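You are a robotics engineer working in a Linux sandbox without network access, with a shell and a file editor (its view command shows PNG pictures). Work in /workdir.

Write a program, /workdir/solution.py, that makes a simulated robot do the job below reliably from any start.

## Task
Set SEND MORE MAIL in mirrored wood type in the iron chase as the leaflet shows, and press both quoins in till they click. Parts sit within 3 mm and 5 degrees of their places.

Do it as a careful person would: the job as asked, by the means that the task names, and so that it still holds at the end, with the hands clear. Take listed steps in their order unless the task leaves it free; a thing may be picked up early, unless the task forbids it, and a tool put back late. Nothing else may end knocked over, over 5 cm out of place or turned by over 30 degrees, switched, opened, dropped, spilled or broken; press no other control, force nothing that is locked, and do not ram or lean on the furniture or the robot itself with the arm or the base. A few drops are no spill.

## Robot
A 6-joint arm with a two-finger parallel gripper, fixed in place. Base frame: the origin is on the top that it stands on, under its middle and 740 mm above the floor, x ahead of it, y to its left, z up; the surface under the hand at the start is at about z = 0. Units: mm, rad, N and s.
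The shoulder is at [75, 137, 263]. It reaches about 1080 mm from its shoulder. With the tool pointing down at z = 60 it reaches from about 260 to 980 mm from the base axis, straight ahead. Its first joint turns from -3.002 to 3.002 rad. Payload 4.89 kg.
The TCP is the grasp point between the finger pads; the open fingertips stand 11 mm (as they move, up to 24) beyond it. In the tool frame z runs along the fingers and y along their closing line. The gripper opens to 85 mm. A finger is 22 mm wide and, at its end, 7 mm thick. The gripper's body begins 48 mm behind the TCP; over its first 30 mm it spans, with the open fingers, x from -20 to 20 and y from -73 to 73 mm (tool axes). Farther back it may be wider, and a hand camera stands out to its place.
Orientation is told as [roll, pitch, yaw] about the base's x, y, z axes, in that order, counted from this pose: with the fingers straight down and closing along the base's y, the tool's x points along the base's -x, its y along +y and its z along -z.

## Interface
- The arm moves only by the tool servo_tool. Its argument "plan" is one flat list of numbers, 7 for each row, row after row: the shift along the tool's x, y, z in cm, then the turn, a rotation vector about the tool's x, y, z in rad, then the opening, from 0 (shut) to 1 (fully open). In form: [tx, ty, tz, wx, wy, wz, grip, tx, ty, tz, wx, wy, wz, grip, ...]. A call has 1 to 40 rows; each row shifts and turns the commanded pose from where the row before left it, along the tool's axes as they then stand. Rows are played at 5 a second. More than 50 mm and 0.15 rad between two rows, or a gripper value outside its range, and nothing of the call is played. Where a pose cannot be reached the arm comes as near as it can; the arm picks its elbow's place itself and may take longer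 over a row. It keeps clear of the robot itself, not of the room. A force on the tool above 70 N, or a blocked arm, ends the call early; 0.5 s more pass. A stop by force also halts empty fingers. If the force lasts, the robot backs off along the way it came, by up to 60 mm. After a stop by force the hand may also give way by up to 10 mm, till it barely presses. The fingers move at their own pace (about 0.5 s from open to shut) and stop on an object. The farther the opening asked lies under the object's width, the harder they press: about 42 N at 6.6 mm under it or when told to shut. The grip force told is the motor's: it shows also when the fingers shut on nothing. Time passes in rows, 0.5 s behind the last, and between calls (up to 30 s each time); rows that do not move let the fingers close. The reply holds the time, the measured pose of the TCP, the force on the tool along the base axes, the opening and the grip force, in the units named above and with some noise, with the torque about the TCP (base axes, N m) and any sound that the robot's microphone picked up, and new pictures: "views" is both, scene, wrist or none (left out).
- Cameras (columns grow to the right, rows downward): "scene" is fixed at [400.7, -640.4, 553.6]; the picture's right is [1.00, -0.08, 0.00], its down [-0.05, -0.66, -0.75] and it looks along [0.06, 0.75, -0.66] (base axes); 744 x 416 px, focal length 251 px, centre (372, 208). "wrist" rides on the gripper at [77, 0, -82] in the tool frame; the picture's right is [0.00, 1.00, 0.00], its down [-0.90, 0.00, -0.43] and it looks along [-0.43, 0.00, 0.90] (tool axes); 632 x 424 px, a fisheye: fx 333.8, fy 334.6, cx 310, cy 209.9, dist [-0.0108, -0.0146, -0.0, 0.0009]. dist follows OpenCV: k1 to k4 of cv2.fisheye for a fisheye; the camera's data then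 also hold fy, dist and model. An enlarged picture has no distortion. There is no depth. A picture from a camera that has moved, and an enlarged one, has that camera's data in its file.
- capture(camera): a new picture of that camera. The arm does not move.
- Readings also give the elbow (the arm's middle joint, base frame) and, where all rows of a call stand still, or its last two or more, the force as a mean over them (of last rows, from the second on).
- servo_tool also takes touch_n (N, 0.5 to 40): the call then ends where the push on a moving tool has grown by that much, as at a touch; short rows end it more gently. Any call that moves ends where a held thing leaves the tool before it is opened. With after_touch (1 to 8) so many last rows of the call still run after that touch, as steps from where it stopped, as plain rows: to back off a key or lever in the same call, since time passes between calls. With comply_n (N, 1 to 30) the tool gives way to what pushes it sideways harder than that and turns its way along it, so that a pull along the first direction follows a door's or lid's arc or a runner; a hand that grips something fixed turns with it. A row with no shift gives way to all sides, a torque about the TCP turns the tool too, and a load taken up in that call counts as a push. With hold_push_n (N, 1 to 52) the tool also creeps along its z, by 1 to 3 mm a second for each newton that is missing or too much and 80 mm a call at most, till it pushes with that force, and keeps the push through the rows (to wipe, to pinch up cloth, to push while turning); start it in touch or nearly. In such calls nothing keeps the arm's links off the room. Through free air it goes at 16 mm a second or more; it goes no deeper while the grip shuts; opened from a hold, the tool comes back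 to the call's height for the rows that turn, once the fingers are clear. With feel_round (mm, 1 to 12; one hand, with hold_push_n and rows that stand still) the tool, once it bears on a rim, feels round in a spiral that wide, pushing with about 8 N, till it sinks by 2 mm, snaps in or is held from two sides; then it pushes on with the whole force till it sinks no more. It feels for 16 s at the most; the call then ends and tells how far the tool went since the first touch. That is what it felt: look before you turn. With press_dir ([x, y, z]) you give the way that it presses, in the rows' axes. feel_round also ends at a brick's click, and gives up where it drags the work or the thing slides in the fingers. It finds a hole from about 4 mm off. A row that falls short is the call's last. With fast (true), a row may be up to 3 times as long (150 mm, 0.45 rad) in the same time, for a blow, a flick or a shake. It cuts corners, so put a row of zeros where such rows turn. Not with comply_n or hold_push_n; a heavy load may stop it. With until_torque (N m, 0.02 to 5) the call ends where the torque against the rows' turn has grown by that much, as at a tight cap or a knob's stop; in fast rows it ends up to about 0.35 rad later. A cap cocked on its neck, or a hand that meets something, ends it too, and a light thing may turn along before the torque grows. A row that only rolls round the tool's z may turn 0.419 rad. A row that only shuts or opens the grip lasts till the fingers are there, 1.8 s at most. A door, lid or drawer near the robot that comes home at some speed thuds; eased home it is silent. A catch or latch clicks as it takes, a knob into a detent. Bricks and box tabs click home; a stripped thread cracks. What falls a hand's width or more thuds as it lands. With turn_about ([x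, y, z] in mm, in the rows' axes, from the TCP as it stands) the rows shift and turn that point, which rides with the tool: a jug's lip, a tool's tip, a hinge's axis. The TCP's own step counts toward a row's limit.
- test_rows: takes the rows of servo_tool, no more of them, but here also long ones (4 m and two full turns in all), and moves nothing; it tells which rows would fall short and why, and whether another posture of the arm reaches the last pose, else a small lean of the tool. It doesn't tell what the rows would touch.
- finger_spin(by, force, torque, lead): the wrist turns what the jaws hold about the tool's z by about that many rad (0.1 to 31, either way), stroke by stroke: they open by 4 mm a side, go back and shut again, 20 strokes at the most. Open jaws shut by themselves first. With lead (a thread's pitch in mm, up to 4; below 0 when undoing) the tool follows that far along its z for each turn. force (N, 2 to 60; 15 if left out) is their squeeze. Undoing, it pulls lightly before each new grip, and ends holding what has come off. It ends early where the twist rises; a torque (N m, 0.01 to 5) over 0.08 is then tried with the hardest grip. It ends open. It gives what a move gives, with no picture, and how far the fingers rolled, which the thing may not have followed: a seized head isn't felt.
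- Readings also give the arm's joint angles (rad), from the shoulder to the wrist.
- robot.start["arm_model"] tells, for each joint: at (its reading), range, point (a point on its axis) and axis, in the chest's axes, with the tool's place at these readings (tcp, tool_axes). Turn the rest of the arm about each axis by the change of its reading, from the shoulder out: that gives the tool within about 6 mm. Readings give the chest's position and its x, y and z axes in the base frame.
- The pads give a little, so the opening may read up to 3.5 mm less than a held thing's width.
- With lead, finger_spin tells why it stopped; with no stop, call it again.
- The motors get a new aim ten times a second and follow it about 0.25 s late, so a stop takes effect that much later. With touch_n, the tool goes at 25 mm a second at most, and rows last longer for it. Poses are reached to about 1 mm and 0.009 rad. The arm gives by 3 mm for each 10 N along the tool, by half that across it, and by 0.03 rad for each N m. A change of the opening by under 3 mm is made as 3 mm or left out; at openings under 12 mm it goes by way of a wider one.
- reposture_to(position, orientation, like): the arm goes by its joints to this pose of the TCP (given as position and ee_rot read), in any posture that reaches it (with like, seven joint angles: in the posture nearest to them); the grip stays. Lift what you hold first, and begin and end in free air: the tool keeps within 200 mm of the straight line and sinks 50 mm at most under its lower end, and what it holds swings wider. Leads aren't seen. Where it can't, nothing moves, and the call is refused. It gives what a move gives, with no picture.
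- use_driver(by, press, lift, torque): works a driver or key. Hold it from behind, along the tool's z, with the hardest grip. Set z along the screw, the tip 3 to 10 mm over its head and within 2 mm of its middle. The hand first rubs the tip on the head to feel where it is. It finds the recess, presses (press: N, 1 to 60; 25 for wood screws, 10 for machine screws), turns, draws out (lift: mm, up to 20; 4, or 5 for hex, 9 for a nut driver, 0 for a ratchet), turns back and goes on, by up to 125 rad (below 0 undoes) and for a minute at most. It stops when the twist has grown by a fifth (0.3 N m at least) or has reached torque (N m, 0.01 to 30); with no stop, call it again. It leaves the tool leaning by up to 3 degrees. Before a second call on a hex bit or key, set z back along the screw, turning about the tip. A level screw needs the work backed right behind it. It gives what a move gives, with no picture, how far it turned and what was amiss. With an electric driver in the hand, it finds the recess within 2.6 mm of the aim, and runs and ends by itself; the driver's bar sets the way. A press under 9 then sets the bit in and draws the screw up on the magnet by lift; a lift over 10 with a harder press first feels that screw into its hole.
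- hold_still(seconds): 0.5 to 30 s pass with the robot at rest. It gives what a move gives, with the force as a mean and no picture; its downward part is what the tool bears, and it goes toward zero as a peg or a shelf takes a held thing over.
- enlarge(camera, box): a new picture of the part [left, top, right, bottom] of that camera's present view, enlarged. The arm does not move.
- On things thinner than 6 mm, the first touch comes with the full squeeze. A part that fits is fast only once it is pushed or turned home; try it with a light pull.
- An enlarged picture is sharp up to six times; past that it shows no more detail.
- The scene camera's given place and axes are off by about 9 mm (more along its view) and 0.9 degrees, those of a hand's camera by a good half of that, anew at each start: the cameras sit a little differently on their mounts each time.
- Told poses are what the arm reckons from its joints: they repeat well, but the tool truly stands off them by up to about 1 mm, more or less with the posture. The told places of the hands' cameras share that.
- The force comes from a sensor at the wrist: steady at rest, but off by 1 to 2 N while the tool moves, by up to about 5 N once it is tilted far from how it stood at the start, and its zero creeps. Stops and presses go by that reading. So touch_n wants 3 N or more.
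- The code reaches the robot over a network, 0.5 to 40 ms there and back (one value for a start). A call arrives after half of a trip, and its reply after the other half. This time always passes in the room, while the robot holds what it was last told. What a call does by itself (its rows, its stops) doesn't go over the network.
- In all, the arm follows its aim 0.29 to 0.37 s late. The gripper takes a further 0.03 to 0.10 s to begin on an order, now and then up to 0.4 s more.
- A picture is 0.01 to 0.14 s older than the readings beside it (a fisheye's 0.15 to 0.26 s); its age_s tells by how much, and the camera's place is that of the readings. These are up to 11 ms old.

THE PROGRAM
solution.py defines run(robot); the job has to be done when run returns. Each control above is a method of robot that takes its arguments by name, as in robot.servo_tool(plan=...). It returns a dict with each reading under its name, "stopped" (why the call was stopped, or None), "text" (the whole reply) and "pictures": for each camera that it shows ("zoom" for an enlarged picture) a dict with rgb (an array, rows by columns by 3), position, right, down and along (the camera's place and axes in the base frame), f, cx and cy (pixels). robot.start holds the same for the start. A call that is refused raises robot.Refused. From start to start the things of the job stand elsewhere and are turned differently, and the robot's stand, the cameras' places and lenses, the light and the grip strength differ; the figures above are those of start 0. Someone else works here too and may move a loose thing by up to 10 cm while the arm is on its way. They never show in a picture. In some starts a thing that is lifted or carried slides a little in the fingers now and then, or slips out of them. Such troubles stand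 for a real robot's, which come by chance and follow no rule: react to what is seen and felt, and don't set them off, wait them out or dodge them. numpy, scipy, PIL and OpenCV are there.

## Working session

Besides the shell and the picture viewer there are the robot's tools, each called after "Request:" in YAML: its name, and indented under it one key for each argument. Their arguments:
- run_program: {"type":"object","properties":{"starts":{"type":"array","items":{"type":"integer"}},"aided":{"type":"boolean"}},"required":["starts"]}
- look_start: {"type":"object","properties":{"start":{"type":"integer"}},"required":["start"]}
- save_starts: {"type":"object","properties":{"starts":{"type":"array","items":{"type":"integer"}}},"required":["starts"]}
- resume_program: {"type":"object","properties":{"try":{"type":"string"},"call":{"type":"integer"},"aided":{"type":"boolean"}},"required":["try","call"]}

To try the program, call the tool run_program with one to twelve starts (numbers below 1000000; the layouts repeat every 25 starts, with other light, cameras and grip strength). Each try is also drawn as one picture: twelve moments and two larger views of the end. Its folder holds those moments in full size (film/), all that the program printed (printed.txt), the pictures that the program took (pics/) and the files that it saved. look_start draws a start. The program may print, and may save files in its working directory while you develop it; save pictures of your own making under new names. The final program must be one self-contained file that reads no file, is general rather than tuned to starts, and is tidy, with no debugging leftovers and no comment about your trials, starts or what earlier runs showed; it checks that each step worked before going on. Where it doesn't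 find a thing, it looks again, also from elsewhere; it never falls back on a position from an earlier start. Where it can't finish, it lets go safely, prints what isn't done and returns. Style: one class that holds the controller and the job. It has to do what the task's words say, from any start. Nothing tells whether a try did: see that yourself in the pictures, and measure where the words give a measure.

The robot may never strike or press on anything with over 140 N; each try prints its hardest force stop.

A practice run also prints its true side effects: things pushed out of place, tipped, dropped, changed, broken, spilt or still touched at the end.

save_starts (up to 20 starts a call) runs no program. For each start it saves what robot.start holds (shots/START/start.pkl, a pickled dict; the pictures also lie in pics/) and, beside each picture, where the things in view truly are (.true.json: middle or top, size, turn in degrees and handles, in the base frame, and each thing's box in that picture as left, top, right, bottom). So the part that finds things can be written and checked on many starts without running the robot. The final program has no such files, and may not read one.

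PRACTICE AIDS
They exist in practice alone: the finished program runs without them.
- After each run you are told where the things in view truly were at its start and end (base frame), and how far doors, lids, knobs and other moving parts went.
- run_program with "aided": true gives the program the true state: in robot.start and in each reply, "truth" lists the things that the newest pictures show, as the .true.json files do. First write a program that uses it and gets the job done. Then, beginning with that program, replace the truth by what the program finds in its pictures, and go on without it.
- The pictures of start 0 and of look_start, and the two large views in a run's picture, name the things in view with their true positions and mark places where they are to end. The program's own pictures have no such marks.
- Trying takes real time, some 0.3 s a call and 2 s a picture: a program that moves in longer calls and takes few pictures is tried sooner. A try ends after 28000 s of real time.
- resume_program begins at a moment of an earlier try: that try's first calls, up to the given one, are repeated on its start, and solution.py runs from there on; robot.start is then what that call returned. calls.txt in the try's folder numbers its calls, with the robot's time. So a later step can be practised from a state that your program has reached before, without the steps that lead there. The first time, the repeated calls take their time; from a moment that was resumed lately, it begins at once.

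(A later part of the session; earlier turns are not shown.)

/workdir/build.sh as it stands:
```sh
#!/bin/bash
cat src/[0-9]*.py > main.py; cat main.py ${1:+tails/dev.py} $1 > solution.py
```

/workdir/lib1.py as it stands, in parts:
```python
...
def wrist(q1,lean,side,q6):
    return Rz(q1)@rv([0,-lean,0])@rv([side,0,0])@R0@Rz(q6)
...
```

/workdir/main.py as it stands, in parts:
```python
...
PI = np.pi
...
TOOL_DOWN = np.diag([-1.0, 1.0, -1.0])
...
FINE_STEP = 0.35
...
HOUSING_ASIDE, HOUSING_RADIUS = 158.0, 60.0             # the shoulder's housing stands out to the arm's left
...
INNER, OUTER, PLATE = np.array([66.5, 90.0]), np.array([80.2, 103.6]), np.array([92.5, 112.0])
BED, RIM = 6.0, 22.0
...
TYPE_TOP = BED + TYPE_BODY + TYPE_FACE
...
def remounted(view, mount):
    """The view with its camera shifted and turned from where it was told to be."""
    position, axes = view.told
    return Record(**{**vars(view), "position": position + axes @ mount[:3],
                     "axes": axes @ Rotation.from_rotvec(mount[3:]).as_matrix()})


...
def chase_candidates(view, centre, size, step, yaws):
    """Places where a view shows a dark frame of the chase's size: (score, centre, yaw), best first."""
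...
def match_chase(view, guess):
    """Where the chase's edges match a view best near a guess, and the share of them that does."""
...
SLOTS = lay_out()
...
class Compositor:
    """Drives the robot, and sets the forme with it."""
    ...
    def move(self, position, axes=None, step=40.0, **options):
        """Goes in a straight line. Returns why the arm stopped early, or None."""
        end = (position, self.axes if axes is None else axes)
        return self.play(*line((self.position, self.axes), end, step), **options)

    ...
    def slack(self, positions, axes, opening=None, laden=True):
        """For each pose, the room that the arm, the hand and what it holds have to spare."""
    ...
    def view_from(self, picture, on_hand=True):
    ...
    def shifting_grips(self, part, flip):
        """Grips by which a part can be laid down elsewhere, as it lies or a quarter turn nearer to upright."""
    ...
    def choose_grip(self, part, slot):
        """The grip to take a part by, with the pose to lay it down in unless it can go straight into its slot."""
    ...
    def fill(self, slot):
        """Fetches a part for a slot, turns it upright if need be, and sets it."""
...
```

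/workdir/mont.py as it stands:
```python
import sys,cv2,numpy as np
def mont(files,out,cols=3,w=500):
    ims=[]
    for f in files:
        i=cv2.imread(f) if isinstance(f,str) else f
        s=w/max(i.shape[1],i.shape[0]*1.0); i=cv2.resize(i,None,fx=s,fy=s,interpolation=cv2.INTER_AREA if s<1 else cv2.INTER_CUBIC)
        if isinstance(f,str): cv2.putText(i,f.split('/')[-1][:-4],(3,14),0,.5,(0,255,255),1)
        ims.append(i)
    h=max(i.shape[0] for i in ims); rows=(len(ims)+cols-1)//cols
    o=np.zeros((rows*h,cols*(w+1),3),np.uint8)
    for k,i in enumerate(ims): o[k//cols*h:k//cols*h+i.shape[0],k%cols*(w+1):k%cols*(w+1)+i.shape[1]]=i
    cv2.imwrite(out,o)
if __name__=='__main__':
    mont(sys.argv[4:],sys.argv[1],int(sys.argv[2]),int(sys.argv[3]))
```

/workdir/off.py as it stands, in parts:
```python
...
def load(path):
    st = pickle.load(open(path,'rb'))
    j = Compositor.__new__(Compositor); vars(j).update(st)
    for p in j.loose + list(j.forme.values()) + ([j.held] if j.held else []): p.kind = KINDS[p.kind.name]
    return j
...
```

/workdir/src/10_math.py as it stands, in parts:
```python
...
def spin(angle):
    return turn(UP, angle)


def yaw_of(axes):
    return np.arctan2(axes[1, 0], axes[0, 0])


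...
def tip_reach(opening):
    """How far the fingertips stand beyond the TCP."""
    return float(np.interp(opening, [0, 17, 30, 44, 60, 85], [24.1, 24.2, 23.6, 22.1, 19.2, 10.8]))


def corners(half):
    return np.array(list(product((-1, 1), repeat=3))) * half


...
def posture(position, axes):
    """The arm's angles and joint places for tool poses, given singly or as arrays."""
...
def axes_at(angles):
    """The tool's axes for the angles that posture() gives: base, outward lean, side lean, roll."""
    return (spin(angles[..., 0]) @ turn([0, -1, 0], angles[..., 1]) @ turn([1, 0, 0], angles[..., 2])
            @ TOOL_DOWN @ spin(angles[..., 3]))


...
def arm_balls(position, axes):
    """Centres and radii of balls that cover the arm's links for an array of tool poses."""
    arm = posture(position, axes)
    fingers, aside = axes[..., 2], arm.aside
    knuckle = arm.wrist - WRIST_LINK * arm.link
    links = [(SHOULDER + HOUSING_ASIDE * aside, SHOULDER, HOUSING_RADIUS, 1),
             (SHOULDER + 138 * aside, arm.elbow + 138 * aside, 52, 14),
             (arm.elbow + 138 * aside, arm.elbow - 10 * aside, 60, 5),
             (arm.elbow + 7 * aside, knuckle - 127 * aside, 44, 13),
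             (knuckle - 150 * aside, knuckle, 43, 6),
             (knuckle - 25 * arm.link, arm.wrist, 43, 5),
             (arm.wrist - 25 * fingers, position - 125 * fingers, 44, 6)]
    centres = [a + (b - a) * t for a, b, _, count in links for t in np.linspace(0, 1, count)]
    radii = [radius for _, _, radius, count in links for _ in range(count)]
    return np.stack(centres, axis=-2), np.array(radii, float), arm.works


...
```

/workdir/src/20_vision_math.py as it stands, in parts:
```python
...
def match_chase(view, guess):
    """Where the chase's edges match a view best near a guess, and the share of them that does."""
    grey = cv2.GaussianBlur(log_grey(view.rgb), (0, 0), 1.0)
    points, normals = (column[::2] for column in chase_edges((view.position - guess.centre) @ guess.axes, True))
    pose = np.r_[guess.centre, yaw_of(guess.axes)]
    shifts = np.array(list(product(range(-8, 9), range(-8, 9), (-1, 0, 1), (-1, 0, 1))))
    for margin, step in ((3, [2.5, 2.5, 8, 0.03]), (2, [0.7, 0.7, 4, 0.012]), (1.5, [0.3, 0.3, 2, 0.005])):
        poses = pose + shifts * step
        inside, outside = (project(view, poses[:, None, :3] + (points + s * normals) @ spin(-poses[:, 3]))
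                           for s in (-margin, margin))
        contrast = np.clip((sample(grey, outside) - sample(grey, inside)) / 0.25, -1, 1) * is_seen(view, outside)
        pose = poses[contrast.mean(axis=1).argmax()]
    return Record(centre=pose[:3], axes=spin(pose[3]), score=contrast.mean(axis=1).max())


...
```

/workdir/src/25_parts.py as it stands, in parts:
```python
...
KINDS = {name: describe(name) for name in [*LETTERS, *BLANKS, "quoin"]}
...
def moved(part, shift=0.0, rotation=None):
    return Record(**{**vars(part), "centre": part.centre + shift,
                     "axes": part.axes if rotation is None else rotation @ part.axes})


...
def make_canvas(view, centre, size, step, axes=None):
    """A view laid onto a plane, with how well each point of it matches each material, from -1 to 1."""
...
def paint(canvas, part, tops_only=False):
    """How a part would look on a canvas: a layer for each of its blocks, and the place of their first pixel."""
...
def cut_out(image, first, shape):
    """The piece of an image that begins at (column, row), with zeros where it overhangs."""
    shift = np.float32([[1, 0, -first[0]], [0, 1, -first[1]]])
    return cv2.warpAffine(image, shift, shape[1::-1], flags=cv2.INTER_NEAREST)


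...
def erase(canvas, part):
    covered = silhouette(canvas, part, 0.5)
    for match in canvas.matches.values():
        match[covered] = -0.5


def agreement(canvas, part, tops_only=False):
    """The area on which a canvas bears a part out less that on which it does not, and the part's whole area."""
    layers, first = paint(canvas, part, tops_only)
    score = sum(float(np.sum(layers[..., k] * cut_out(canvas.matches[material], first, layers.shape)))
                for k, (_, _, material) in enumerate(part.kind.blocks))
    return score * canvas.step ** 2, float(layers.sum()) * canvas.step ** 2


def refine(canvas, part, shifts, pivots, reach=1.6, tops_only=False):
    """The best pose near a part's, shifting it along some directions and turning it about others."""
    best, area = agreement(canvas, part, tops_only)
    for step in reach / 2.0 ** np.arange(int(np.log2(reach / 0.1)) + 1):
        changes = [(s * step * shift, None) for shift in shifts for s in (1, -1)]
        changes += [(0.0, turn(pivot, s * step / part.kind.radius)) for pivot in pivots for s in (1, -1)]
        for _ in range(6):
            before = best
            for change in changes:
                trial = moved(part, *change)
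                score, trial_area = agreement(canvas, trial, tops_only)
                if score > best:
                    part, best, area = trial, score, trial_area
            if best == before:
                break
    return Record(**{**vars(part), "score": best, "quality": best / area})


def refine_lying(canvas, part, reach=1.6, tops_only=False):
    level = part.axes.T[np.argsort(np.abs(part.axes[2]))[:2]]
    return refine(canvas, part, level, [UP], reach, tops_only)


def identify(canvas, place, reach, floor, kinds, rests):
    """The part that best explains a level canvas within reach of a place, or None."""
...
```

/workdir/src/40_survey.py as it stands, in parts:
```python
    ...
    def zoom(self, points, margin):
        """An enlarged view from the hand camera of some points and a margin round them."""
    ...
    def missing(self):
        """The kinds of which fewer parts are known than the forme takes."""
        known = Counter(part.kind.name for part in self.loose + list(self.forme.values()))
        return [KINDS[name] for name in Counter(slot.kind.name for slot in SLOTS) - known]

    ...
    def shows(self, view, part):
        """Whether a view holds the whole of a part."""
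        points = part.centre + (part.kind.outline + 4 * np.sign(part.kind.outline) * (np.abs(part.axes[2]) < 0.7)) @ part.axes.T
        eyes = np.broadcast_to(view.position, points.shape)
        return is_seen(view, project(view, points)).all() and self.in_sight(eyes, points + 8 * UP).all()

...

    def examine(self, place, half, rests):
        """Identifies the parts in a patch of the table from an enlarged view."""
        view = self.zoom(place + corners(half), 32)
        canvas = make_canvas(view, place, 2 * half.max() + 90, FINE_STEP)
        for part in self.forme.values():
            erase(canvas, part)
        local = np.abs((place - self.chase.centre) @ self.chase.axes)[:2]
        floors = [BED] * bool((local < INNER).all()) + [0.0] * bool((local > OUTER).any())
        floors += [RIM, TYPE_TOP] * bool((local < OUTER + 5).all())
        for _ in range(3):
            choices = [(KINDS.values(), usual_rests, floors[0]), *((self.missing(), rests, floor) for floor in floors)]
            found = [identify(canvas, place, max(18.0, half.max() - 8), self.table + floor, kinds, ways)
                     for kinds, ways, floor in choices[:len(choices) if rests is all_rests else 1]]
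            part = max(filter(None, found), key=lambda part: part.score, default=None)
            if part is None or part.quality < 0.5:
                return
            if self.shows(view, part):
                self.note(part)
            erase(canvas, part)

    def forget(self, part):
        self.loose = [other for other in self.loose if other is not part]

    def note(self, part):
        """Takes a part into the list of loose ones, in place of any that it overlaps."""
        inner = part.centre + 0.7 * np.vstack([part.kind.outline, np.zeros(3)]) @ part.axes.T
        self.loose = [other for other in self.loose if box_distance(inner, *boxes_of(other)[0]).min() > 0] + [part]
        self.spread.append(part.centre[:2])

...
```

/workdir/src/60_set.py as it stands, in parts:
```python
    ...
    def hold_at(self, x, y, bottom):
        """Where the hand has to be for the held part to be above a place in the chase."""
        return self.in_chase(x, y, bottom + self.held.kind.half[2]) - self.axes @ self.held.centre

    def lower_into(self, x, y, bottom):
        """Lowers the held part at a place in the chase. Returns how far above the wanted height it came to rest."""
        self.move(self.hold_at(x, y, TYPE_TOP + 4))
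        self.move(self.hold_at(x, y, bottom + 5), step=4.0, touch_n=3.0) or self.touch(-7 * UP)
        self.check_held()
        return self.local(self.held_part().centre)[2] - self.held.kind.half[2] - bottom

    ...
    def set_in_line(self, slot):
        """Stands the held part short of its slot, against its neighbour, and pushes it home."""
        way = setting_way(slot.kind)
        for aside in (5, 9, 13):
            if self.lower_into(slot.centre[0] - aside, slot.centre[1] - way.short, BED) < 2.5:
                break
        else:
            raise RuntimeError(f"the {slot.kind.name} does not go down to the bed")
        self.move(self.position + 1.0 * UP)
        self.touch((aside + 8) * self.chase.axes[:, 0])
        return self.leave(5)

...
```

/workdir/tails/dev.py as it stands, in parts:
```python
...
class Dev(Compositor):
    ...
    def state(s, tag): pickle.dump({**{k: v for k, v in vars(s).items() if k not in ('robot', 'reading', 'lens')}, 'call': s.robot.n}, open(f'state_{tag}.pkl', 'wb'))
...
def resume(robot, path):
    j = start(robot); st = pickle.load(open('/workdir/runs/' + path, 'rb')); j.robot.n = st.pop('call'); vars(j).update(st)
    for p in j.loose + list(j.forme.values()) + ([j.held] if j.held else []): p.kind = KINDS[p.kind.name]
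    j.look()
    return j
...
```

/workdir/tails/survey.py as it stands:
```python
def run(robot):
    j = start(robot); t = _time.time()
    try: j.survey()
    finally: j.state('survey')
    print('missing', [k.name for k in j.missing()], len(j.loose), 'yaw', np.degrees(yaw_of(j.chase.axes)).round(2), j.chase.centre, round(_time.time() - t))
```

```bash
cd /workdir; grep -h STAND runs/018_start*/log.txt; grep note runs/018_start5/log.txt; python3 mont.py v/a.png 3 600 runs/018_start9/pics/000_scene.png $(ls runs/018_start9/pics/*wrist.png | head -8)
```

```text
[42] STAND True [ -3.2 131.9  -0.6] -> [ -1.2 130.6  -0.6] -0.2 room 65.0
[44] STAND True [-31.8 559.6  -0.6] -> [ -0.8 558.8  -0.6] 179.8 room 13.0
[42] STAND True [-18.  147.7   0.3] -> [-19.  145.8   0.3] -0.6 room 39.0
[44] STAND True [ -0.3 558.7   0.3] -> [ -0.3 558.7   0.3] -179.9 room -18.0
[53] STAND True [ 34.7 558.8   0.3] -> [ 33.7 558.8   0.3] -179.5 room 14.0
[43] STAND True [-35.7 123.8   0. ] -> [-43.1 129.4   0. ] 3.5 room 124.0
[40] STAND True [-23.3 151.6   0.5] -> [-19.3 149.6   0.5] 0.1 room 13.0
[42] STAND True [ -0.1 560.    0.5] -> [ -1.1 559.3   0.5] 179.9 room 8.0
[43] STAND True [ 42.  136.3  -0.1] -> [ 52.2 147.5  -0.1] -1.0 room -18.0
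[52] STAND True [ 19.3 148.1  -0.1] -> [ 17.3 145.4  -0.1] -0.9 room 17.0
[45] note E at [ -44.4 -251.7   10. ] up [0. 0. 1.] yaw -63.5 q 0.75
[46] note L at [-123.6 -140.4   10. ] up [0. 0. 1.] yaw -160.9 q 0.77
[47] note E at [ -64.7 -169.3   10. ] up [0. 0. 1.] yaw -4.7 q 0.71
[48] note A at [-154.3  -38.    10. ] up [0. 0. 1.] yaw -87.0 q 0.83
[49] note quoin at [  33.3 -225.1    9. ] up [0. 1. 0.] yaw 134.6 q 0.68
[50] note M at [-202.    73.3   10. ] up [0. 0. 1.] yaw 140.0 q 0.74
[51] note M at [-340.8  220.7   10. ] up [0. 0. 1.] yaw -42.0 q 0.67
[52] note D at [ 135.4 -110.6   10. ] up [0. 0. 1.] yaw 64.9 q 0.76
[53] note reglet at [ 329.2 -229.4    4.3] up [0. 1. 0.] yaw -41.7 q 0.90
[54] note side strip at [129.8  41.2   8. ] up [0. 0. 1.] yaw 0.6 q 0.65
[55] note spacer at [ 306.5 -209.4    8. ] up [0. 0. 1.] yaw 47.3 q 0.99
[57] note foot strip at [255.5   7.6   8. ] up [0. 0. 1.] yaw 51.1 q 0.84
[60] note quoin at [364.4  52.6   9. ] up [0. 1. 0.] yaw 65.8 q 0.66
[61] note reglet at [331.  217.1   4.3] up [0. 1. 0.] yaw 3.0 q 0.86
[68] note R at [-343.3 -133.4   10. ] up [0. 0. 1.] yaw 54.6 q 0.68
[69] note S at [-231.9 -164.4   10. ] up [0. 0. 1.] yaw -173.2 q 0.78
[70] note O at [-318.     3.9   10. ] up [0. 0. 1.] yaw -20.8 q 0.81
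[71] note I at [-363.4  119.4   10. ] up [0. 0. 1.] yaw -150.5 q 0.73
[80] note spacer at [ 262.7 -135.8    8. ] up [0. 0. 1.] yaw -47.7 q 0.95
[97] note N at [-473.1 -142.8   10. ] up [0. 0. 1.] yaw 95.4 q 0.67
```

View /workdir/v/a.png

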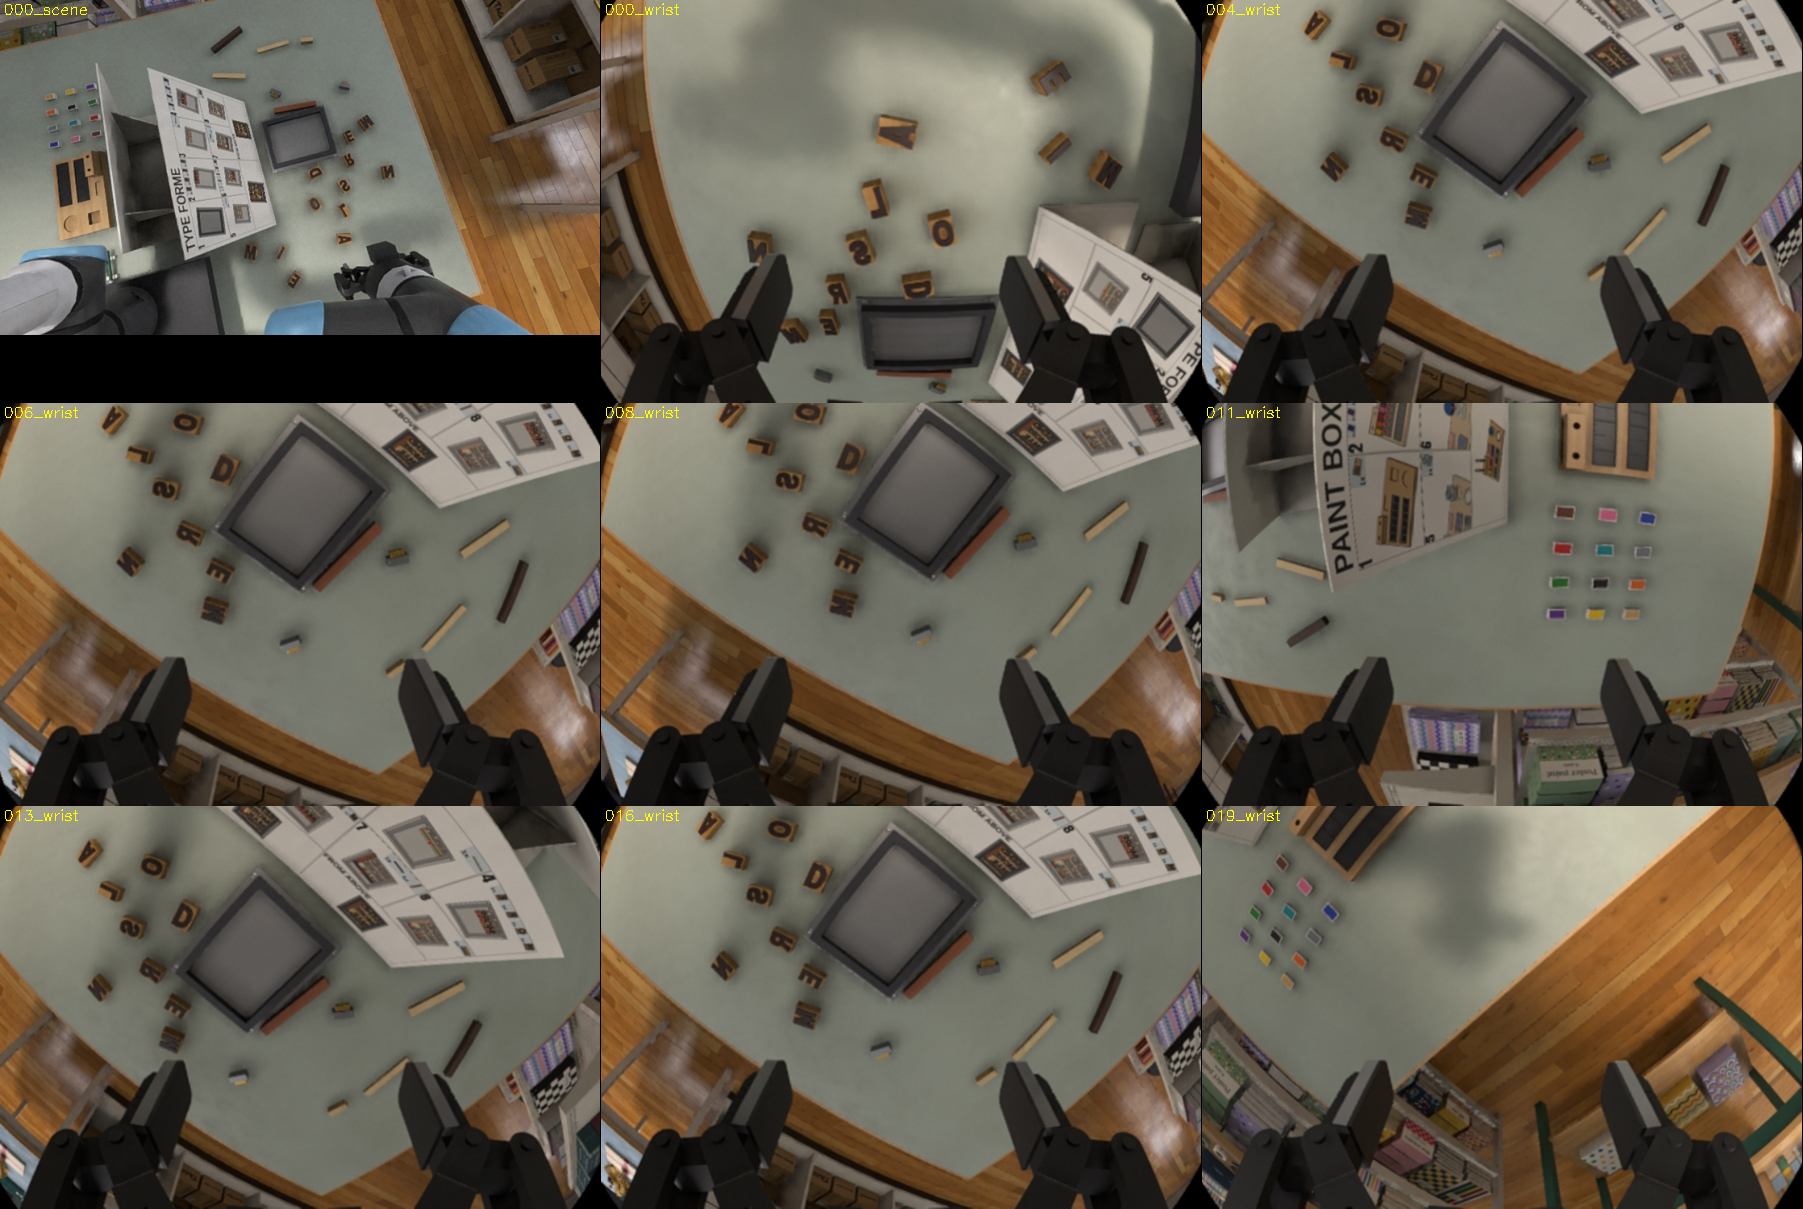

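```bash
cd /workdir; cat >> off.py <<'EOF'
def loadview(f, mount=np.zeros(6)):
    import dv
    c=dv.load(f); j=Compositor.__new__(Compositor); j.mount=mount; j.tint=None
    v=j.view_from(c,False); return remounted(v,mount)
EOF
cat > t10.py <<'EOF'
from off import *
import glob
ims=[]
for d in sorted(glob.glob('runs/018_*'))+['runs/017_start10','runs/015_start0']:
    f=sorted(glob.glob(d+'/pics/*wrist.png'))[1]; v=loadview(f)
    c=chase_candidates(v,v.position[:2],900,4,np.arange(0,PI,PI/30))
    s,ce,yaw=c[0]
    s2,ce,yaw=chase_candidates(v,ce,440,2,yaw+np.linspace(-.3,.3,13))[0]
    m=match_chase(v,Record(centre=ce,axes=spin(yaw)))
    print(d,round(s,2),round(s2,2),[round(x[0],2) for x in c[1:3]],ce,np.degrees(yaw).round(1),m.centre,np.degrees(yaw_of(m.axes)).round(1),round(m.score,2))
EOF
python3 t10.py
```

```text
runs/018_start1 0.22 0.26 [0.11, 0.1] [682.6  -5.    0. ] 38.9 [690.7 -10.4  -4. ] 41.6 0.59
runs/018_start3 0.28 0.38 [0.1, 0.09] [684.7 -79.7   0. ] 48.0 [689.7 -82.5  -4. ] 45.3 0.91
runs/018_start4 0.32 0.39 [0.11, 0.09] [ 337.2 -467.2    0. ] 95.7 [ 336.5 -467.9    2. ] 93.0 0.71
runs/018_start5 0.27 0.38 [0.1, 0.09] [652.5  29.6   0. ] 48.0 [656.1  26.5  -6. ] 45.3 0.91
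runs/018_start7 0.34 0.41 [0.12, 0.08] [641.7 -20.7   0. ] 135.1 [644.9 -18.9  -6. ] 134.4 0.93
runs/018_start9 0.22 0.3 [0.09, 0.08] [ 437.4 -538.2    0. ] 8.9 [ 430.5 -541.6  -14. ] 6.2 0.4
runs/017_start10 0.39 0.47 [0.08, 0.08] [652.7 -48.5   0. ] 45.1 [654.8 -50.9  -4. ] 44.7 0.97
runs/015_start0 0.4 0.46 [0.13, 0.12] [764.1 -80.7   0. ] 45.1 [765.2 -82.6   4. ] 45.5 0.94
```

```bash
cd /workdir; cat > ed.py <<'EOF'
def sub(f,a,b):
    f='/workdir/src/'+f if '/' not in f else f
    s=open(f).read(); assert s.count(a)==1,(f,s.count(a),a); open(f,'w').write(s.replace(a,b))
def between(f,a,b,new):
    f='/workdir/src/'+f if '/' not in f else f
    s=open(f).read(); i=s.index(a); k=s.index(b,i) if b else len(s); open(f,'w').write(s[:i]+new+s[k:])
EOF
python3 - <<'EOF'
from ed import *
sub('20_vision_math.py',"for margin, step in ((3, [2.5, 2.5, 8, 0.03]), (2, [0.7, 0.7, 4, 0.012]), (1.5, [0.3, 0.3, 2, 0.005])):",
"for margin, step in ((4, [2.5, 2.5, 0, 0.11]), (3, [2.5, 2.5, 8, 0.04]), (2, [0.7, 0.7, 4, 0.015]),\n                         (1.5, [0.3, 0.3, 2, 0.005])):")
between('40_survey.py','    def examine(','    def forget(','''    def examine(self, place, half, rests):
        """Identifies the parts in a patch of the table from an enlarged view."""
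        view = self.zoom(place + corners(half), 32)
        canvas = make_canvas(view, place, 2 * half.max() + 90, FINE_STEP)
        for part in self.loose + list(self.forme.values()):
            if np.linalg.norm(part.centre - place) < part.kind.radius + half.max() + 60:
                found = refine_lying(canvas, part)
                if found.score > 0.5 * seen_area(canvas, found):
                    erase(canvas, found)
        local = np.abs((place - self.chase.centre) @ self.chase.axes)[:2]
        floors = [BED] * bool((local < INNER).all()) + [0.0] * bool((local > OUTER).any())
        floors += [RIM, TYPE_TOP] * bool((local < OUTER + 5).all())
        for _ in range(3):
            choices = [(KINDS.values(), usual_rests, floors[0]), *((self.missing(), rests, floor) for floor in floors)]
            found = [identify(canvas, place, max(18.0, half.max() - 8), self.table + floor, kinds, ways)
                     for kinds, ways, floor in choices[:len(choices) if rests is all_rests else 1]]
            part = max(filter(None, found), key=lambda part: part.score, default=None)
            if part is None or part.quality < 0.5:
                return
            if self.shows(view, part) and not is_fragment(canvas, part):
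                self.note(part)
            erase(canvas, part)

''')
sub('25_parts.py','def refine(canvas,','''def seen_area(canvas, part):
    layers, first = paint(canvas, part)
    return float(np.sum(layers.sum(axis=-1) * cut_out(canvas.seen.astype(np.float32), first, layers.shape))) * canvas.step ** 2


def is_fragment(canvas, part):
    """Whether what looks like the spacer is a piece of something longer."""
    return part.kind.name == "spacer" and max(agreement(canvas, moved(part, shift * part.axes[:, 1]))[0]
                                              for shift in (-10, 10)) > 0.8 * part.score


def refine(canvas,''')
EOF
./build.sh tails/survey.py; python3 t10.py; python3 t7.py runs/018_start{1,3,4,7}/state_survey.pkl runs/017_start10/state_survey.pkl | awk '/NONE|runs|None [0-9.]+$/'
```

```text
runs/018_start1 0.22 0.26 [0.11, 0.1] [682.6  -5.    0. ] 38.9 [690.5  -9.2  -4. ] 45.2 0.87
runs/018_start3 0.28 0.38 [0.1, 0.09] [684.7 -79.7   0. ] 48.0 [689.7 -82.5  -4. ] 44.8 0.92
runs/018_start4 0.32 0.39 [0.11, 0.09] [ 337.2 -467.2    0. ] 95.7 [ 336.6 -468.4    4. ] 90.0 0.98
runs/018_start5 0.27 0.38 [0.1, 0.09] [652.5  29.6   0. ] 48.0 [656.4  27.1  -8. ] 44.0 0.93
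runs/018_start7 0.34 0.41 [0.12, 0.08] [641.7 -20.7   0. ] 135.1 [644.6 -18.9  -6. ] 134.0 0.93
runs/018_start9 0.22 0.3 [0.09, 0.08] [ 437.4 -538.2    0. ] 8.9 [ 433. -541.   -6.] -0.3 0.9
runs/017_start10 0.39 0.47 [0.08, 0.08] [652.7 -48.5   0. ] 45.1 [654.6 -50.7  -4. ] 45.1 0.97
runs/015_start0 0.4 0.46 [0.13, 0.12] [764.1 -80.7   0. ] 45.1 [764.9 -82.5   4. ] 45.1 0.95
runs/018_start1/state_survey.pkl
0 S [-463.9  -57.4   10. ] r 553.0 ang [-63.1   0.    0.   39.8] op 56.0 tip [0.  0.  1.5] end None 0.0s route None 1.3
9 reglet NONE [ 205.7 -261.6    4.3] 1022.0 0.2s
18 quoin NONE [428.  -32.1   9. ] 1050.0 0.8s
runs/018_start3/state_survey.pkl
runs/018_start4/state_survey.pkl
runs/018_start7/state_survey.pkl
runs/017_start10/state_survey.pkl
0 S [-367.4  274.2   10. ] r 230.0 ang [-64.2 -36.1 -12.8 -16.9] op 41.0 tip [ 0.   7.  -1.4] end (np.float64(38.0), array([-172.1, -199.5,   27.3])) 0.9s route None 1.2
9 reglet [-280.  -122.5   57. ] r 638.0 ang [-41.5 -43.4 -13.3 -13.7] op 22.5 tip [-8.   0.   1.3] end (np.float64(-45.0), array([-276.5, -114.1,   26.4])) 0.3s route None 1.5
10 M [-437.3  -44.7   10. ] r 540.0 ang [-66.3   0.    0.   12.2] op 56.0 tip [0.  0.  1.5] end None 0.0s route None 1.6
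13 L [-415.7 -150.2   10. ] r 645.0 ang [ -60.7    0.     0.  -127.5] op 56.0 tip [-2.  -0.   1.5] end None 0.0s route None 1.5
```

```bash
cd /workdir; python3 - <<'EOF'
from ed import *
sub('10_math.py',"SHOULDER, HOUSING_RADIUS, 1)","SHOULDER, HOUSING_RADIUS - 8, 1)")
EOF
./build.sh; cat > t11.py <<'EOF'
from off import *
def reach_map(j, target):
    # best slack over all tool orientations with fingertips at target
    base=posture(target,TOOL_DOWN).angles[0]
    g=np.array(list(product(np.radians(np.arange(0,71,10)),np.radians(np.arange(-60,61,15)))))
    ax=axes_at(np.column_stack([np.full(len(g),base),g,np.full(len(g),PI)*0.9]))
    pos=target-24*ax[...,2]
    s=j.slack(pos,ax,0.0)
    print(s.reshape(8,-1).round())
for path,name,k in (('runs/015_start0','reglet',0),('runs/018_start1','reglet',0),('runs/018_start1','quoin',0)):
    j=load(path+'/state_survey.pkl'); p=max([p for p in j.loose if p.kind.name==name],key=lambda p:np.linalg.norm(p.centre))
    print(path,name,p.centre,np.degrees(yaw_of(p.axes)).round(), 'bearing',np.degrees(np.arctan2(p.centre[1],p.centre[0]-60)).round(), len(j.shifting_grips(p,True)),len(j.shifting_grips(p,False)))
    j.forget(p); reach_map(j,np.r_[p.centre[:2],30])
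EOF
python3 t11.py
```

```text
runs/015_start0 reglet [1080.7 -171.4    4. ] 13.0 bearing -10.0 6 2
[[-100. -100. -100. -100. -100. -100. -100. -100. -100.]
 [-100. -100. -100. -100. -100. -100. -100. -100. -100.]
 [-100. -100. -100. -100. -100. -100. -100. -100. -100.]
 [-100. -100. -100. -100.  -36.  -30. -100. -100. -100.]
 [-100. -100. -100.  -40.  -19.  -17.  -26. -100. -100.]
 [-100. -100. -100.  -39.  -21.  -19.  -30. -100. -100.]
 [-100. -100. -100.  -54.  -34.  -30.  -43. -100. -100.]
 [-100. -100. -100.  -70.  -55.  -56.  -61. -100. -100.]]
runs/018_start1 reglet [1020.3  -50.3    4.8] 106.0 bearing -3.0 0 0
[[-100. -100. -100. -100. -100. -100. -100. -100. -100.]
 [-100. -100. -100. -100.  -19.   -6.  -13. -100. -100.]
 [-100. -100. -100.  -10.    2.    6.    5.   -8.  -35.]
 [-100. -100. -100.   -1.    9.   10.    9.    1.  -25.]
 [-100. -100. -100.   -0.    9.   10.    9.   -1.  -24.]
 [-100. -100.  -23.   -6.    3.    6.    6.  -10.  -28.]
 [-100. -100.  -36.  -17.   -7.   -3.  -26.  -25. -100.]
 [-100. -100.  -56.  -45.  -48.  -51.  -52.  -63. -100.]]
runs/018_start1 quoin [1015.2  269.2    9.6] 51.0 bearing 16.0 0 0
[[-100. -100. -100. -100. -100. -100. -100. -100. -100.]
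 [-100. -100. -100. -100. -100. -100. -100. -100. -100.]
 [-100. -100. -100. -100.   -9.  -11.  -26. -100. -100.]
 [-100. -100. -100.    3.   10.    3.  -11.  -30. -100.]
 [-100. -100. -100.    9.   14.    5.  -10.  -28.  -62.]
 [-100. -100.  -35.  -14.   -3.   -2.  -16.  -33.  -65.]
 [-100. -100.  -64.  -22.  -33.  -14.  -29.  -47. -100.]
 [-100. -100.  -77.  -46.  -58.  -45.  -52.  -63. -100.]]
```

```bash
cd /workdir; cat > t12.py <<'EOF'
from off import *
j=load('runs/015_start0/state_survey.pkl'); p=max([p for p in j.loose if p.kind.name=='reglet'],key=lambda p:np.linalg.norm(p.centre))
for flip in (True,False):
    gs=j.shifting_grips(p,flip)
    for g in gs: print(flip,np.degrees(posture(g.position,g.axes).angles),np.degrees(g.end_pitch),(g.position+tip_reach(g.width)*g.axes[:,2]-p.centre)@p.axes,g.opening,j.slack(g.position[None],g.axes[None],g.opening))
print(j.choose_grip(p,SLOTS[4]))
EOF
python3 t12.py | cut -c1-300
```

```text
True [-23.9  32.2  21.4 149.8] -52.0 [-42.7   4.3   0. ] 30.0 [1.8]
True [-23.9  32.2  21.4 149.8] -52.0 [-42.7   4.3   0. ] 24.0 [1.8]
True [-24.9  38.5  25.4 151.6] -45.0 [-42.7   5.3   0. ] 30.0 [0.6]
True [-24.9  38.5  25.4 151.6] -45.0 [-42.7   5.3   0. ] 24.0 [0.6]
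True [-23.9  32.2  21.4 -30.2] 52.0 [-42.7   4.3   0. ] 30.0 [1.1]
True [-23.9  32.2  21.4 -30.2] 52.0 [-42.7   4.3   0. ] 24.0 [1.1]
False [-23.9  32.2  21.4 149.8] 38.0 [-42.7   4.3   0. ] 30.0 [1.8]
False [-23.9  32.2  21.4 149.8] 38.0 [-42.7   4.3   0. ] 24.0 [1.8]
namespace(position=array([1024.4, -183.9,   27.3]), axes=array([[ 0.8,  0.2,  0.6],
       [ 0.2, -1. ,  0.1],
       [ 0.6,  0. , -0.8]]), width=np.float64(16.0), opening=np.float64(30.0), part_axes=array([[ 1. , -0. ,  0.2],
       [ 0.2,  0. , -1. ],
       [ 0. ,  1. ,  0. ]]), end_pitch=np.float64(-0.9075712110370513), cost=np.float64(2.6909063197317526), landing=(array([ 497.2, -300.9,  114.3]), array([[ 0.6, -0.4, -0.7],
       [-0.2, -0.9,  0.3],
       [-0.8,  0. , -0.6]])))
```

```bash
cd /workdir; cat > tails/x.py <<'EOF'
def run(robot):
    j = resume(robot, '015_start0/state_survey.pkl'); t = _time.time()
    for slot in SLOTS[:6]: j.fill(slot)
    j.state('end'); print(round(_time.time() - t))
EOF
./build.sh tails/x.py
```

```text
(no output)
```

Request:
resume_program:
  try: "015_start0"
  call: 72

```text
start 0: the program crashed; ended at 358 s after 167 calls; force stops 0; side effects: forme mail m is still touched; picture: runs/019_start0/film.png
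truly, at the start (base frame, mm): side furniture strip middle [917.0, -63.0, 8.0], turned 36.0 degrees; letter s block middle [747.0, -319.0, 12.0], turned -57.0 degrees; letter e block middle [719.0, -251.0, 12.0], turned -12.0 degrees; letter n block middle [663.0, -217.0, 12.0], turned 105.0 degrees; letter d block middle [506.0, -429.0, 12.0], turned -88.0 degrees; thin reglet strip middle [961.0, 187.0, 4.0], turned -137.0 degrees; letter m block middle [616.0, -515.0, 12.0], turned 96.0 degrees; letter o block middle [903.0, -315.0, 12.0], turned 99.0 degrees; letter r block middle [533.0, -157.0, 12.0], turned -2.0 degrees; letter e block middle [896.0, -187.0, 12.0], turned -109.0 degrees; thin reglet strip middle [1081.0, -171.0, 4.0], turned 13.0 degrees; letter m block middle [583.0, -370.0, 12.0], turned 27.0 degrees; letter a block middle [381.0, -135.0, 12.0], turned 86.0 degrees; letter i block middle [611.0, -259.0, 12.0], turned 25.0 degrees; letter l block middle [819.0, -283.0, 12.0], turned 33.0 degrees; blank spacer middle [826.0, 119.0, 8.0], turned 146.0 degrees
truly, at the end (base frame, mm): side furniture strip middle [917.0, -63.0, 8.0], turned 36.0 degrees; letter s block middle [749.0, 4.0, 18.0], turned 45.0 degrees; letter e block middle [719.0, -251.0, 12.0], turned -12.0 degrees; letter n block middle [711.0, -33.0, 18.0], turned 45.0 degrees; letter d block middle [688.0, -56.0, 18.0], turned 45.0 degrees; thin reglet strip middle [736.0, -44.0, 14.0], turned -135.0 degrees; letter m block middle [616.0, -515.0, 12.0], turned 96.0 degrees; letter o block middle [903.0, -315.0, 12.0], turned 99.0 degrees; letter r block middle [533.0, -157.0, 12.0], turned -2.0 degrees; letter e block middle [731.0, -14.0, 18.0], turned 45.0 degrees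; thin reglet strip middle [1081.0, -171.0, 4.0], turned 13.0 degrees; letter m block middle [780.0, -51.0, 18.0], turned 45.0 degrees; letter a block middle [381.0, -135.0, 12.0], turned 86.0 degrees; letter i block middle [611.0, -259.0, 12.0], turned 25.0 degrees; letter l block middle [819.0, -283.0, 12.0], turned 33.0 degrees; blank spacer middle [826.0, 119.0, 8.0], turned 146.0 degrees
Traceback (most recent call last):
  File "solution.py", line 1582, in run
    for slot in SLOTS[:6]: j.fill(slot)
                           ~~~~~~^^^^^^
  File "solution.py", line 1559, in fill
    def fill(s, slot): s.say('FILL', slot.number, slot.kind.name); s.state(f's{slot.number:02d}'); super().fill(slot)
                                                                                                   ~~~~~~~~~~~~^^^^^^
  File "solution.py", line 1533, in fill
    return self.set_part(slot, grip)
           ~~~~~~~~~~~~~^^^^^^^^^^^^
  File "solution.py", line 1510, in set_part
    part = (self.set_quoin if name == "quoin" else self.set_strip if "strip" in name else self.set_in_line)(slot)
  File "solution.py", line 1457, in set_in_line
    raise RuntimeError(f"the {slot.kind.name} does not go down to the bed")
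RuntimeError: the M does not go down to the bed
```

```bash
cd /workdir; cat > lg.sh <<'EOF'
#!/bin/bash
# lg.sh RUN from to
awk -v a=$2 -v b=$3 '{ if (match($0,/[#\[][0-9]+/)) n=substr($0,RSTART+1,RLENGTH-1)+0; if (n>=a && n<=b) print }' runs/$1/log.txt | sed 's/  */ /g; s/\[ /[/g' | cut -c1-${4:-170}
EOF
chmod +x lg.sh; grep -v '^   #' runs/019_start0/log.txt | sed 's/  */ /g' | cut -c1-200; ./lg.sh 019_start0 73 98;  ./lg.sh 019_start0 225 240
```

```text
[73] FILL 0 S
[73] grip S at [-176.8 -158.8 10. ] up [0. 0. 1.] yaw -101.6 q 0.71 (array([-35.1, 0. , 0. , 21.6]), None, np.float64(56.0), None) 0.0s
[75] note S at [-178.1 -159.4 10. ] up [0. 0. 1.] yaw -100.8 q 0.77
[82] held S shift [ 0.7 -0. 0.1] pitch 8.7 q 0.73
[95] push [53.9 28.9] ((0, 1), 23, 17.0) went 13.43356863920198
[97] INSPECT S off [-1.2 -1.4 0. ] yaw 0.2 q 0.81
[97] FILL 1 E
[97] grip E at [ 21.4 -172.2 10. ] up [0. 0. 1.] yaw -153.7 q 0.70 (array([-21.6, 0. , 0. , -92.9]), None, np.float64(56.0), None) 0.0s
[99] note E at [ 22. -172.3 10. ] up [0. 0. 1.] yaw -154.6 q 0.77
[106] held E shift [0. 0. 0.] pitch 1.8 q 0.76
[119] push [26.6 29.5] ((0, 1), 23, 17.0) went 13.111276927920423
[121] INSPECT E off [ 0.3 -0.4 0. ] yaw 0.0 q 0.82
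[121] FILL 2 N
[121] grip N at [-165.1 -26.3 10. ] up [0. 0. 1.] yaw 60.5 q 0.73 (array([-31.9, 0. , 0. , 42.6]), None, np.float64(56.0), None) 0.0s
[123] note N at [-165. -27.7 10. ] up [0. 0. 1.] yaw 59.7 q 0.78
[130] held N shift [0.8 0. 0.6] pitch 1.2 q 0.69
[143] push [-2.2 29.3] ((0, 1), 23, 17.0) went 13.150010118280942
[145] INSPECT N off [0.3 0. 0. ] yaw 0.0 q 0.78
[145] FILL 3 D
[145] grip D at [-425. -65.5 10. ] up [0. 0. 1.] yaw -134.4 q 0.73 (array([-56.4, 0. , 0. , 33.1]), None, np.float64(56.0), None) 0.0s
[147] note D at [-426.5 -66.6 10. ] up [0. 0. 1.] yaw -132.4 q 0.81
[154] held D shift [0.4 0. 0. ] pitch 2.5 q 0.73
[167] push [-31. 28.9] ((0, 1), 23, 17.0) went 13.645219212583562
[169] INSPECT D off [-0.8 -1.6 0. ] yaw 0.8 q 0.83
[169] FILL 4 reglet
[169] grip reglet at [333.7 47.7 4.3] up [0. 1. 0.] yaw -2.1 q 0.96 (array([ -3.5, 28.3, 26.4, 140.5]), np.float64(-0.9075712110370513), np.float64(30.0), array([-328.4, 43.5, 57.6])) 0.4s
[171] note reglet at [332.9 47.5 4.3] up [0. 1. 0.] yaw -2.1 q 0.98
[178] held reglet shift [-2.4 -0. 2.4] pitch 0.8 q 0.84
[182] note reglet at [-350.2 52.2 57. ] up [-1. -0. -0.] yaw 80.9 q 0.00
[183] grip reglet at [-350.2 52.2 57. ] up [-1. -0. -0.] yaw 80.9 q 0.00 (array([-55.1, -44.4, 8.4, 8.5]), np.float64(-0.7853981633974483), np.float64(22.5), array([-350. , 61.6, 26.4])) 0.3s
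[185] note reglet at [-349.9 52.9 57. ] up [-1. -0. -0.] yaw 77.9 q 0.88
[192] held reglet shift [-0.8 0. 13.8] pitch 6.4 q 0.29
[196] note reglet at [-350. 52.1 8. ] up [-0. -0. 1.] yaw -89.9 q 0.00
[197] grip reglet at [-350. 52.1 8. ] up [-0. -0. 1.] yaw -89.9 q 0.00 (array([-50.4, -0. , -0. , -5.5]), None, np.float64(22.5), None) 0.0s
[199] note reglet at [-351.6 52.9 8. ] up [-0. -0. 1.] yaw -85.6 q 0.93
[206] held reglet shift [-1.2 -0. 1.4] pitch 0.0 q 0.78
[219] push [ 8.8 18. ] ((0, 1), 30, 8.0) went 21.04840348709951
[221] INSPECT reglet off [-0.7 -0.8 0. ] yaw -0.4 q 0.76
[221] FILL 5 M
[221] grip M at [-329.6 -78.9 10. ] up [0. 0. 1.] yaw -18.2 q 0.78 (array([-47.4, 0. , 0. , 105.9]), None, np.float64(56.0), None) 0.0s
[223] note M at [-329.7 -78.7 10. ] up [0. 0. 1.] yaw -18.2 q 0.76
[230] held M shift [0. 0. 1.8] pitch 1.2 q 0.73
 #73 capture
[73] FILL 0 S
[73] grip S at [-176.8 -158.8 10. ] up [0. 0. 1.] yaw -101.6 q 0.71 (array([-35.1, 0. , 0. , 21.6]), None, np.float64(56.0), None) 0.0s
 #74 t101 rows26 [-177. -158.6 89.5] F [-0.1, 0.1, 0.6] op 56.5 0.1 
 #75 enlarge
[75] note S at [-178.1 -159.4 10. ] up [0. 0. 1.] yaw -100.8 q 0.77
 #76 t102 rows1 [-178. -159.7 61.5] F [-0.1, 0.0, 0.6] op 56.5 0.1 
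 #77 t104 rows6 T [-177.9 -159.7 34.4] F [-0.2, 0.0, 0.7] op 56.5 0.1 
 #78 t106 rows1 [-177.9 -159.7 34.4] F [0.0, 0.2, 0.6] op 42.0 41.5 
 #79 t107 rows2 [-177.9 -159.7 34.4] F [0.0, 0.0, 0.7] op 42.0 40.7 
 #80 t108 rows3 [-178. -159.7 70.4] F [-0.4, 0.0, -0.1] op 42.0 41.0 
 #81 t113 rows20 [52.6 58.3 76.2] F [-0.3, -0.8, -0.1] op 42.0 41.2 
 #82 enlarge
[82] held S shift [0.7 -0. 0.1] pitch 8.7 q 0.73
 #83 t114 rows1 [48.2 58.6 67.6] F [0.0, -0.1, 0.9] op 42.0 40.8 
 #84 t116 rows6 T [48. 58.5 45. ] F [-0.3, -0.1, 0.7] op 42.0 41.3 
 #85 t117 rows4 T [48.1 58.3 40.4] F [-0.4, -0.5, 0.8] op 42.0 40.9 ['stopped in row 4: the force on the tool changed by as much as was asked; the commanded pose now lies
 #86 t118 rows1 [48.2 58.4 41.4] F [-0.4, -0.3, 0.5] op 42.0 41.2 
 #87 t120 rows7 T [54. 57.4 41.4] F [-1.1, -1.8, 0.0] op 42.0 41.2 ['stopped in row 6: the force on the tool changed by as much as was asked; the commanded pose now lies 
 #88 t121 rows1 [54. 57.4 41.4] F [-0.1, -0.6, 0.1] op 46.8 0.0 
 #89 t122 rows2 [54. 57.4 41.4] F [-0.4, -0.5, 0.1] op 46.8 0.1 
 #90 t123 rows3 [53.9 57.7 62.9] F [-0.3, 0.2, 0.0] op 46.8 0.0 
 #91 t125 rows5 [53.9 22.6 60.6] F [-0.5, 0.2, 0.7] op 0.0 33.4 
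 #92 t127 rows5 T [53.7 22.5 41.4] F [-0.4, -0.2, 0.3] op 0.0 34.2 
 #93 t130 rows12 T [53.5 35.9 41.5] F [0.8, -1.0, 0.3] op 0.0 33.2 ['stopped in row 10: the force on the tool changed by as much as was asked; the commanded pose now lies
 #94 t130 rows1 [53.6 33. 41.8] F [-0.3, 0.2, 0.4] op 0.0 34.0 
 #95 t131 rows1 [54.2 32.2 61.2] F [-0.2, -0.1, -0.2] op 0.0 33.4 
[95] push [53.9 28.9] ((0, 1), 23, 17.0) went 13.43356863920198
 #96 t133 rows6 [108.3 69. 86.4] F [-0.6, -0.6, 0.3] op 0.0 33.7 
 #97 enlarge
[97] INSPECT S off [-1.2 -1.4 0. ] yaw 0.2 q 0.81
[97] FILL 1 E
[97] grip E at [21.4 -172.2 10. ] up [0. 0. 1.] yaw -153.7 q 0.70 (array([-21.6, 0. , 0. , -92.9]), None, np.float64(56.0), None) 0.0s
 #98 t136 rows11 [22.2 -171.3 88.9] F [-0.4, 0.4, 0.2] op 56.5 0.0 
 #225 t339 rows6 T [-329.8 -79.1 33.4] F [0.1, -0.3, 0.8] op 55.5 0.0 
 #226 t340 rows1 [-329.8 -79.1 33.5] F [-0.2, -0.1, 1.1] op 42.0 34.2 
 #227 t341 rows2 [-329.8 -79.1 33.5] F [-0.1, -0.3, 1.2] op 42.0 34.3 
 #228 t342 rows3 [-329.3 -79.5 69.5] F [-0.3, -0.6, -0.3] op 42.0 34.2 
 #229 t345 rows14 [49.2 8.6 76. ] F [-0.4, -1.0, -0.1] op 42.0 34.0 
 #230 enlarge
[230] held M shift [0. 0. 1.8] pitch 1.2 q 0.73
 #231 t346 rows1 [44. 8.1 66.9] F [0.1, -0.5, 0.2] op 42.0 34.0 
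 #232 t348 rows6 T [44.1 7.8 44.4] F [-0.1, 0.0, 0.5] op 42.0 34.3 
 #233 t350 rows4 T [44. 7.7 43. ] F [0.0, -0.3, 0.8] op 42.0 34.4 ['stopped in row 4: the force on the tool changed by as much as was asked; the commanded pose now lies o
 #234 t350 rows1 [40.2 7.7 66.1] F [-0.1, -0.2, -0.4] op 42.0 34.5 
 #235 t352 rows6 T [40.4 7.6 44.6] F [-0.1, -0.7, -0.4] op 42.0 34.3 
 #236 t354 rows4 T [40.4 7.4 42.9] F [-0.5, -0.4, 0.4] op 42.0 34.4 ['stopped in row 4: the force on the tool changed by as much as was asked; the commanded pose now lies
 #237 t354 rows1 [35.8 7.9 66.5] F [0.2, -0.1, -0.3] op 42.0 33.6 
 #238 t356 rows6 T [35.8 7.7 44.1] F [-0.1, -0.3, 0.4] op 42.0 33.8 
 #239 t358 rows4 T [35.9 7.5 43.1] F [0.6, -0.6, 0.5] op 42.0 34.0 ['stopped in row 4: the force on the tool changed by as much as was asked; the commanded pose now lies 
```

```bash
cd /workdir; python3 - <<'EOF'
from ed import *
sub('60_set.py',"slot.centre[1] - way.short, BED) < 2.5:","slot.centre[1] - way.short, BED) < 8:")
sub('60_set.py',"self.move(self.hold_at(x, y, TYPE_TOP + 4))","self.move(self.hold_at(x, y, TYPE_TOP + 9))")
EOF
cat > tails/x.py <<'EOF'
def run(robot):
    j = resume(robot, '019_start0/state_s05.pkl'); t = _time.time()
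    try:
        for slot in SLOTS[5:]: j.fill(slot)
    except Exception as e: print(repr(e))
    j.state('end'); print(round(_time.time() - t))
EOF
./build.sh tails/x.py
```

```text
(no output)
```

Request:
resume_program:
  try: "019_start0"
  call: 221

```text
start 0: the program ran to its end; ended at 576 s after 157 calls; force stops 0; side effects: none; picture: runs/020_start0/film.png
truly, at the start (base frame, mm): side furniture strip middle [917.0, -63.0, 8.0], turned 36.0 degrees; letter s block middle [747.0, -319.0, 12.0], turned -57.0 degrees; letter e block middle [719.0, -251.0, 12.0], turned -12.0 degrees; letter n block middle [663.0, -217.0, 12.0], turned 105.0 degrees; letter d block middle [506.0, -429.0, 12.0], turned -88.0 degrees; thin reglet strip middle [961.0, 187.0, 4.0], turned -137.0 degrees; letter m block middle [616.0, -515.0, 12.0], turned 96.0 degrees; letter o block middle [903.0, -315.0, 12.0], turned 99.0 degrees; letter r block middle [533.0, -157.0, 12.0], turned -2.0 degrees; letter e block middle [896.0, -187.0, 12.0], turned -109.0 degrees; thin reglet strip middle [1081.0, -171.0, 4.0], turned 13.0 degrees; letter m block middle [583.0, -370.0, 12.0], turned 27.0 degrees; letter a block middle [381.0, -135.0, 12.0], turned 86.0 degrees; letter i block middle [611.0, -259.0, 12.0], turned 25.0 degrees; letter l block middle [819.0, -283.0, 12.0], turned 33.0 degrees; blank spacer middle [826.0, 119.0, 8.0], turned 146.0 degrees
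truly, at the end (base frame, mm): side furniture strip middle [917.0, -63.0, 8.0], turned 36.0 degrees; letter s block middle [749.0, 4.0, 18.0], turned 45.0 degrees; letter e block middle [715.0, -87.0, 18.0], turned 45.0 degrees; letter n block middle [711.0, -34.0, 18.0], turned 45.0 degrees; letter d block middle [652.0, -131.0, 15.0], turned 28.0 degrees; letter m block middle [736.0, -252.0, 12.0], turned 74.0 degrees; letter o block middle [753.0, -51.0, 18.0], turned 45.0 degrees; letter r block middle [734.0, -70.0, 18.0], turned 45.0 degrees; letter e block middle [731.0, -14.0, 18.0], turned 45.0 degrees; thin reglet strip middle [766.0, -74.0, 14.0], turned 45.0 degrees; letter m block middle [776.0, -28.0, 18.0], turned 45.0 degrees; letter a block middle [381.0, -135.0, 12.0], turned 86.0 degrees; letter i block middle [611.0, -259.0, 12.0], turned 25.0 degrees; letter l block middle [819.0, -283.0, 12.0], turned 33.0 degrees; spring quoin middle [818.0, 46.0, 9.0], turned -157.0 degrees; leaflet middle [580.0, 89.0, 133.0], turned 44.0 degrees
RuntimeError('the arm was stopped on its way: stopped in row 12: the held thing left the tool; the commanded pose is now the measured one')
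181
```

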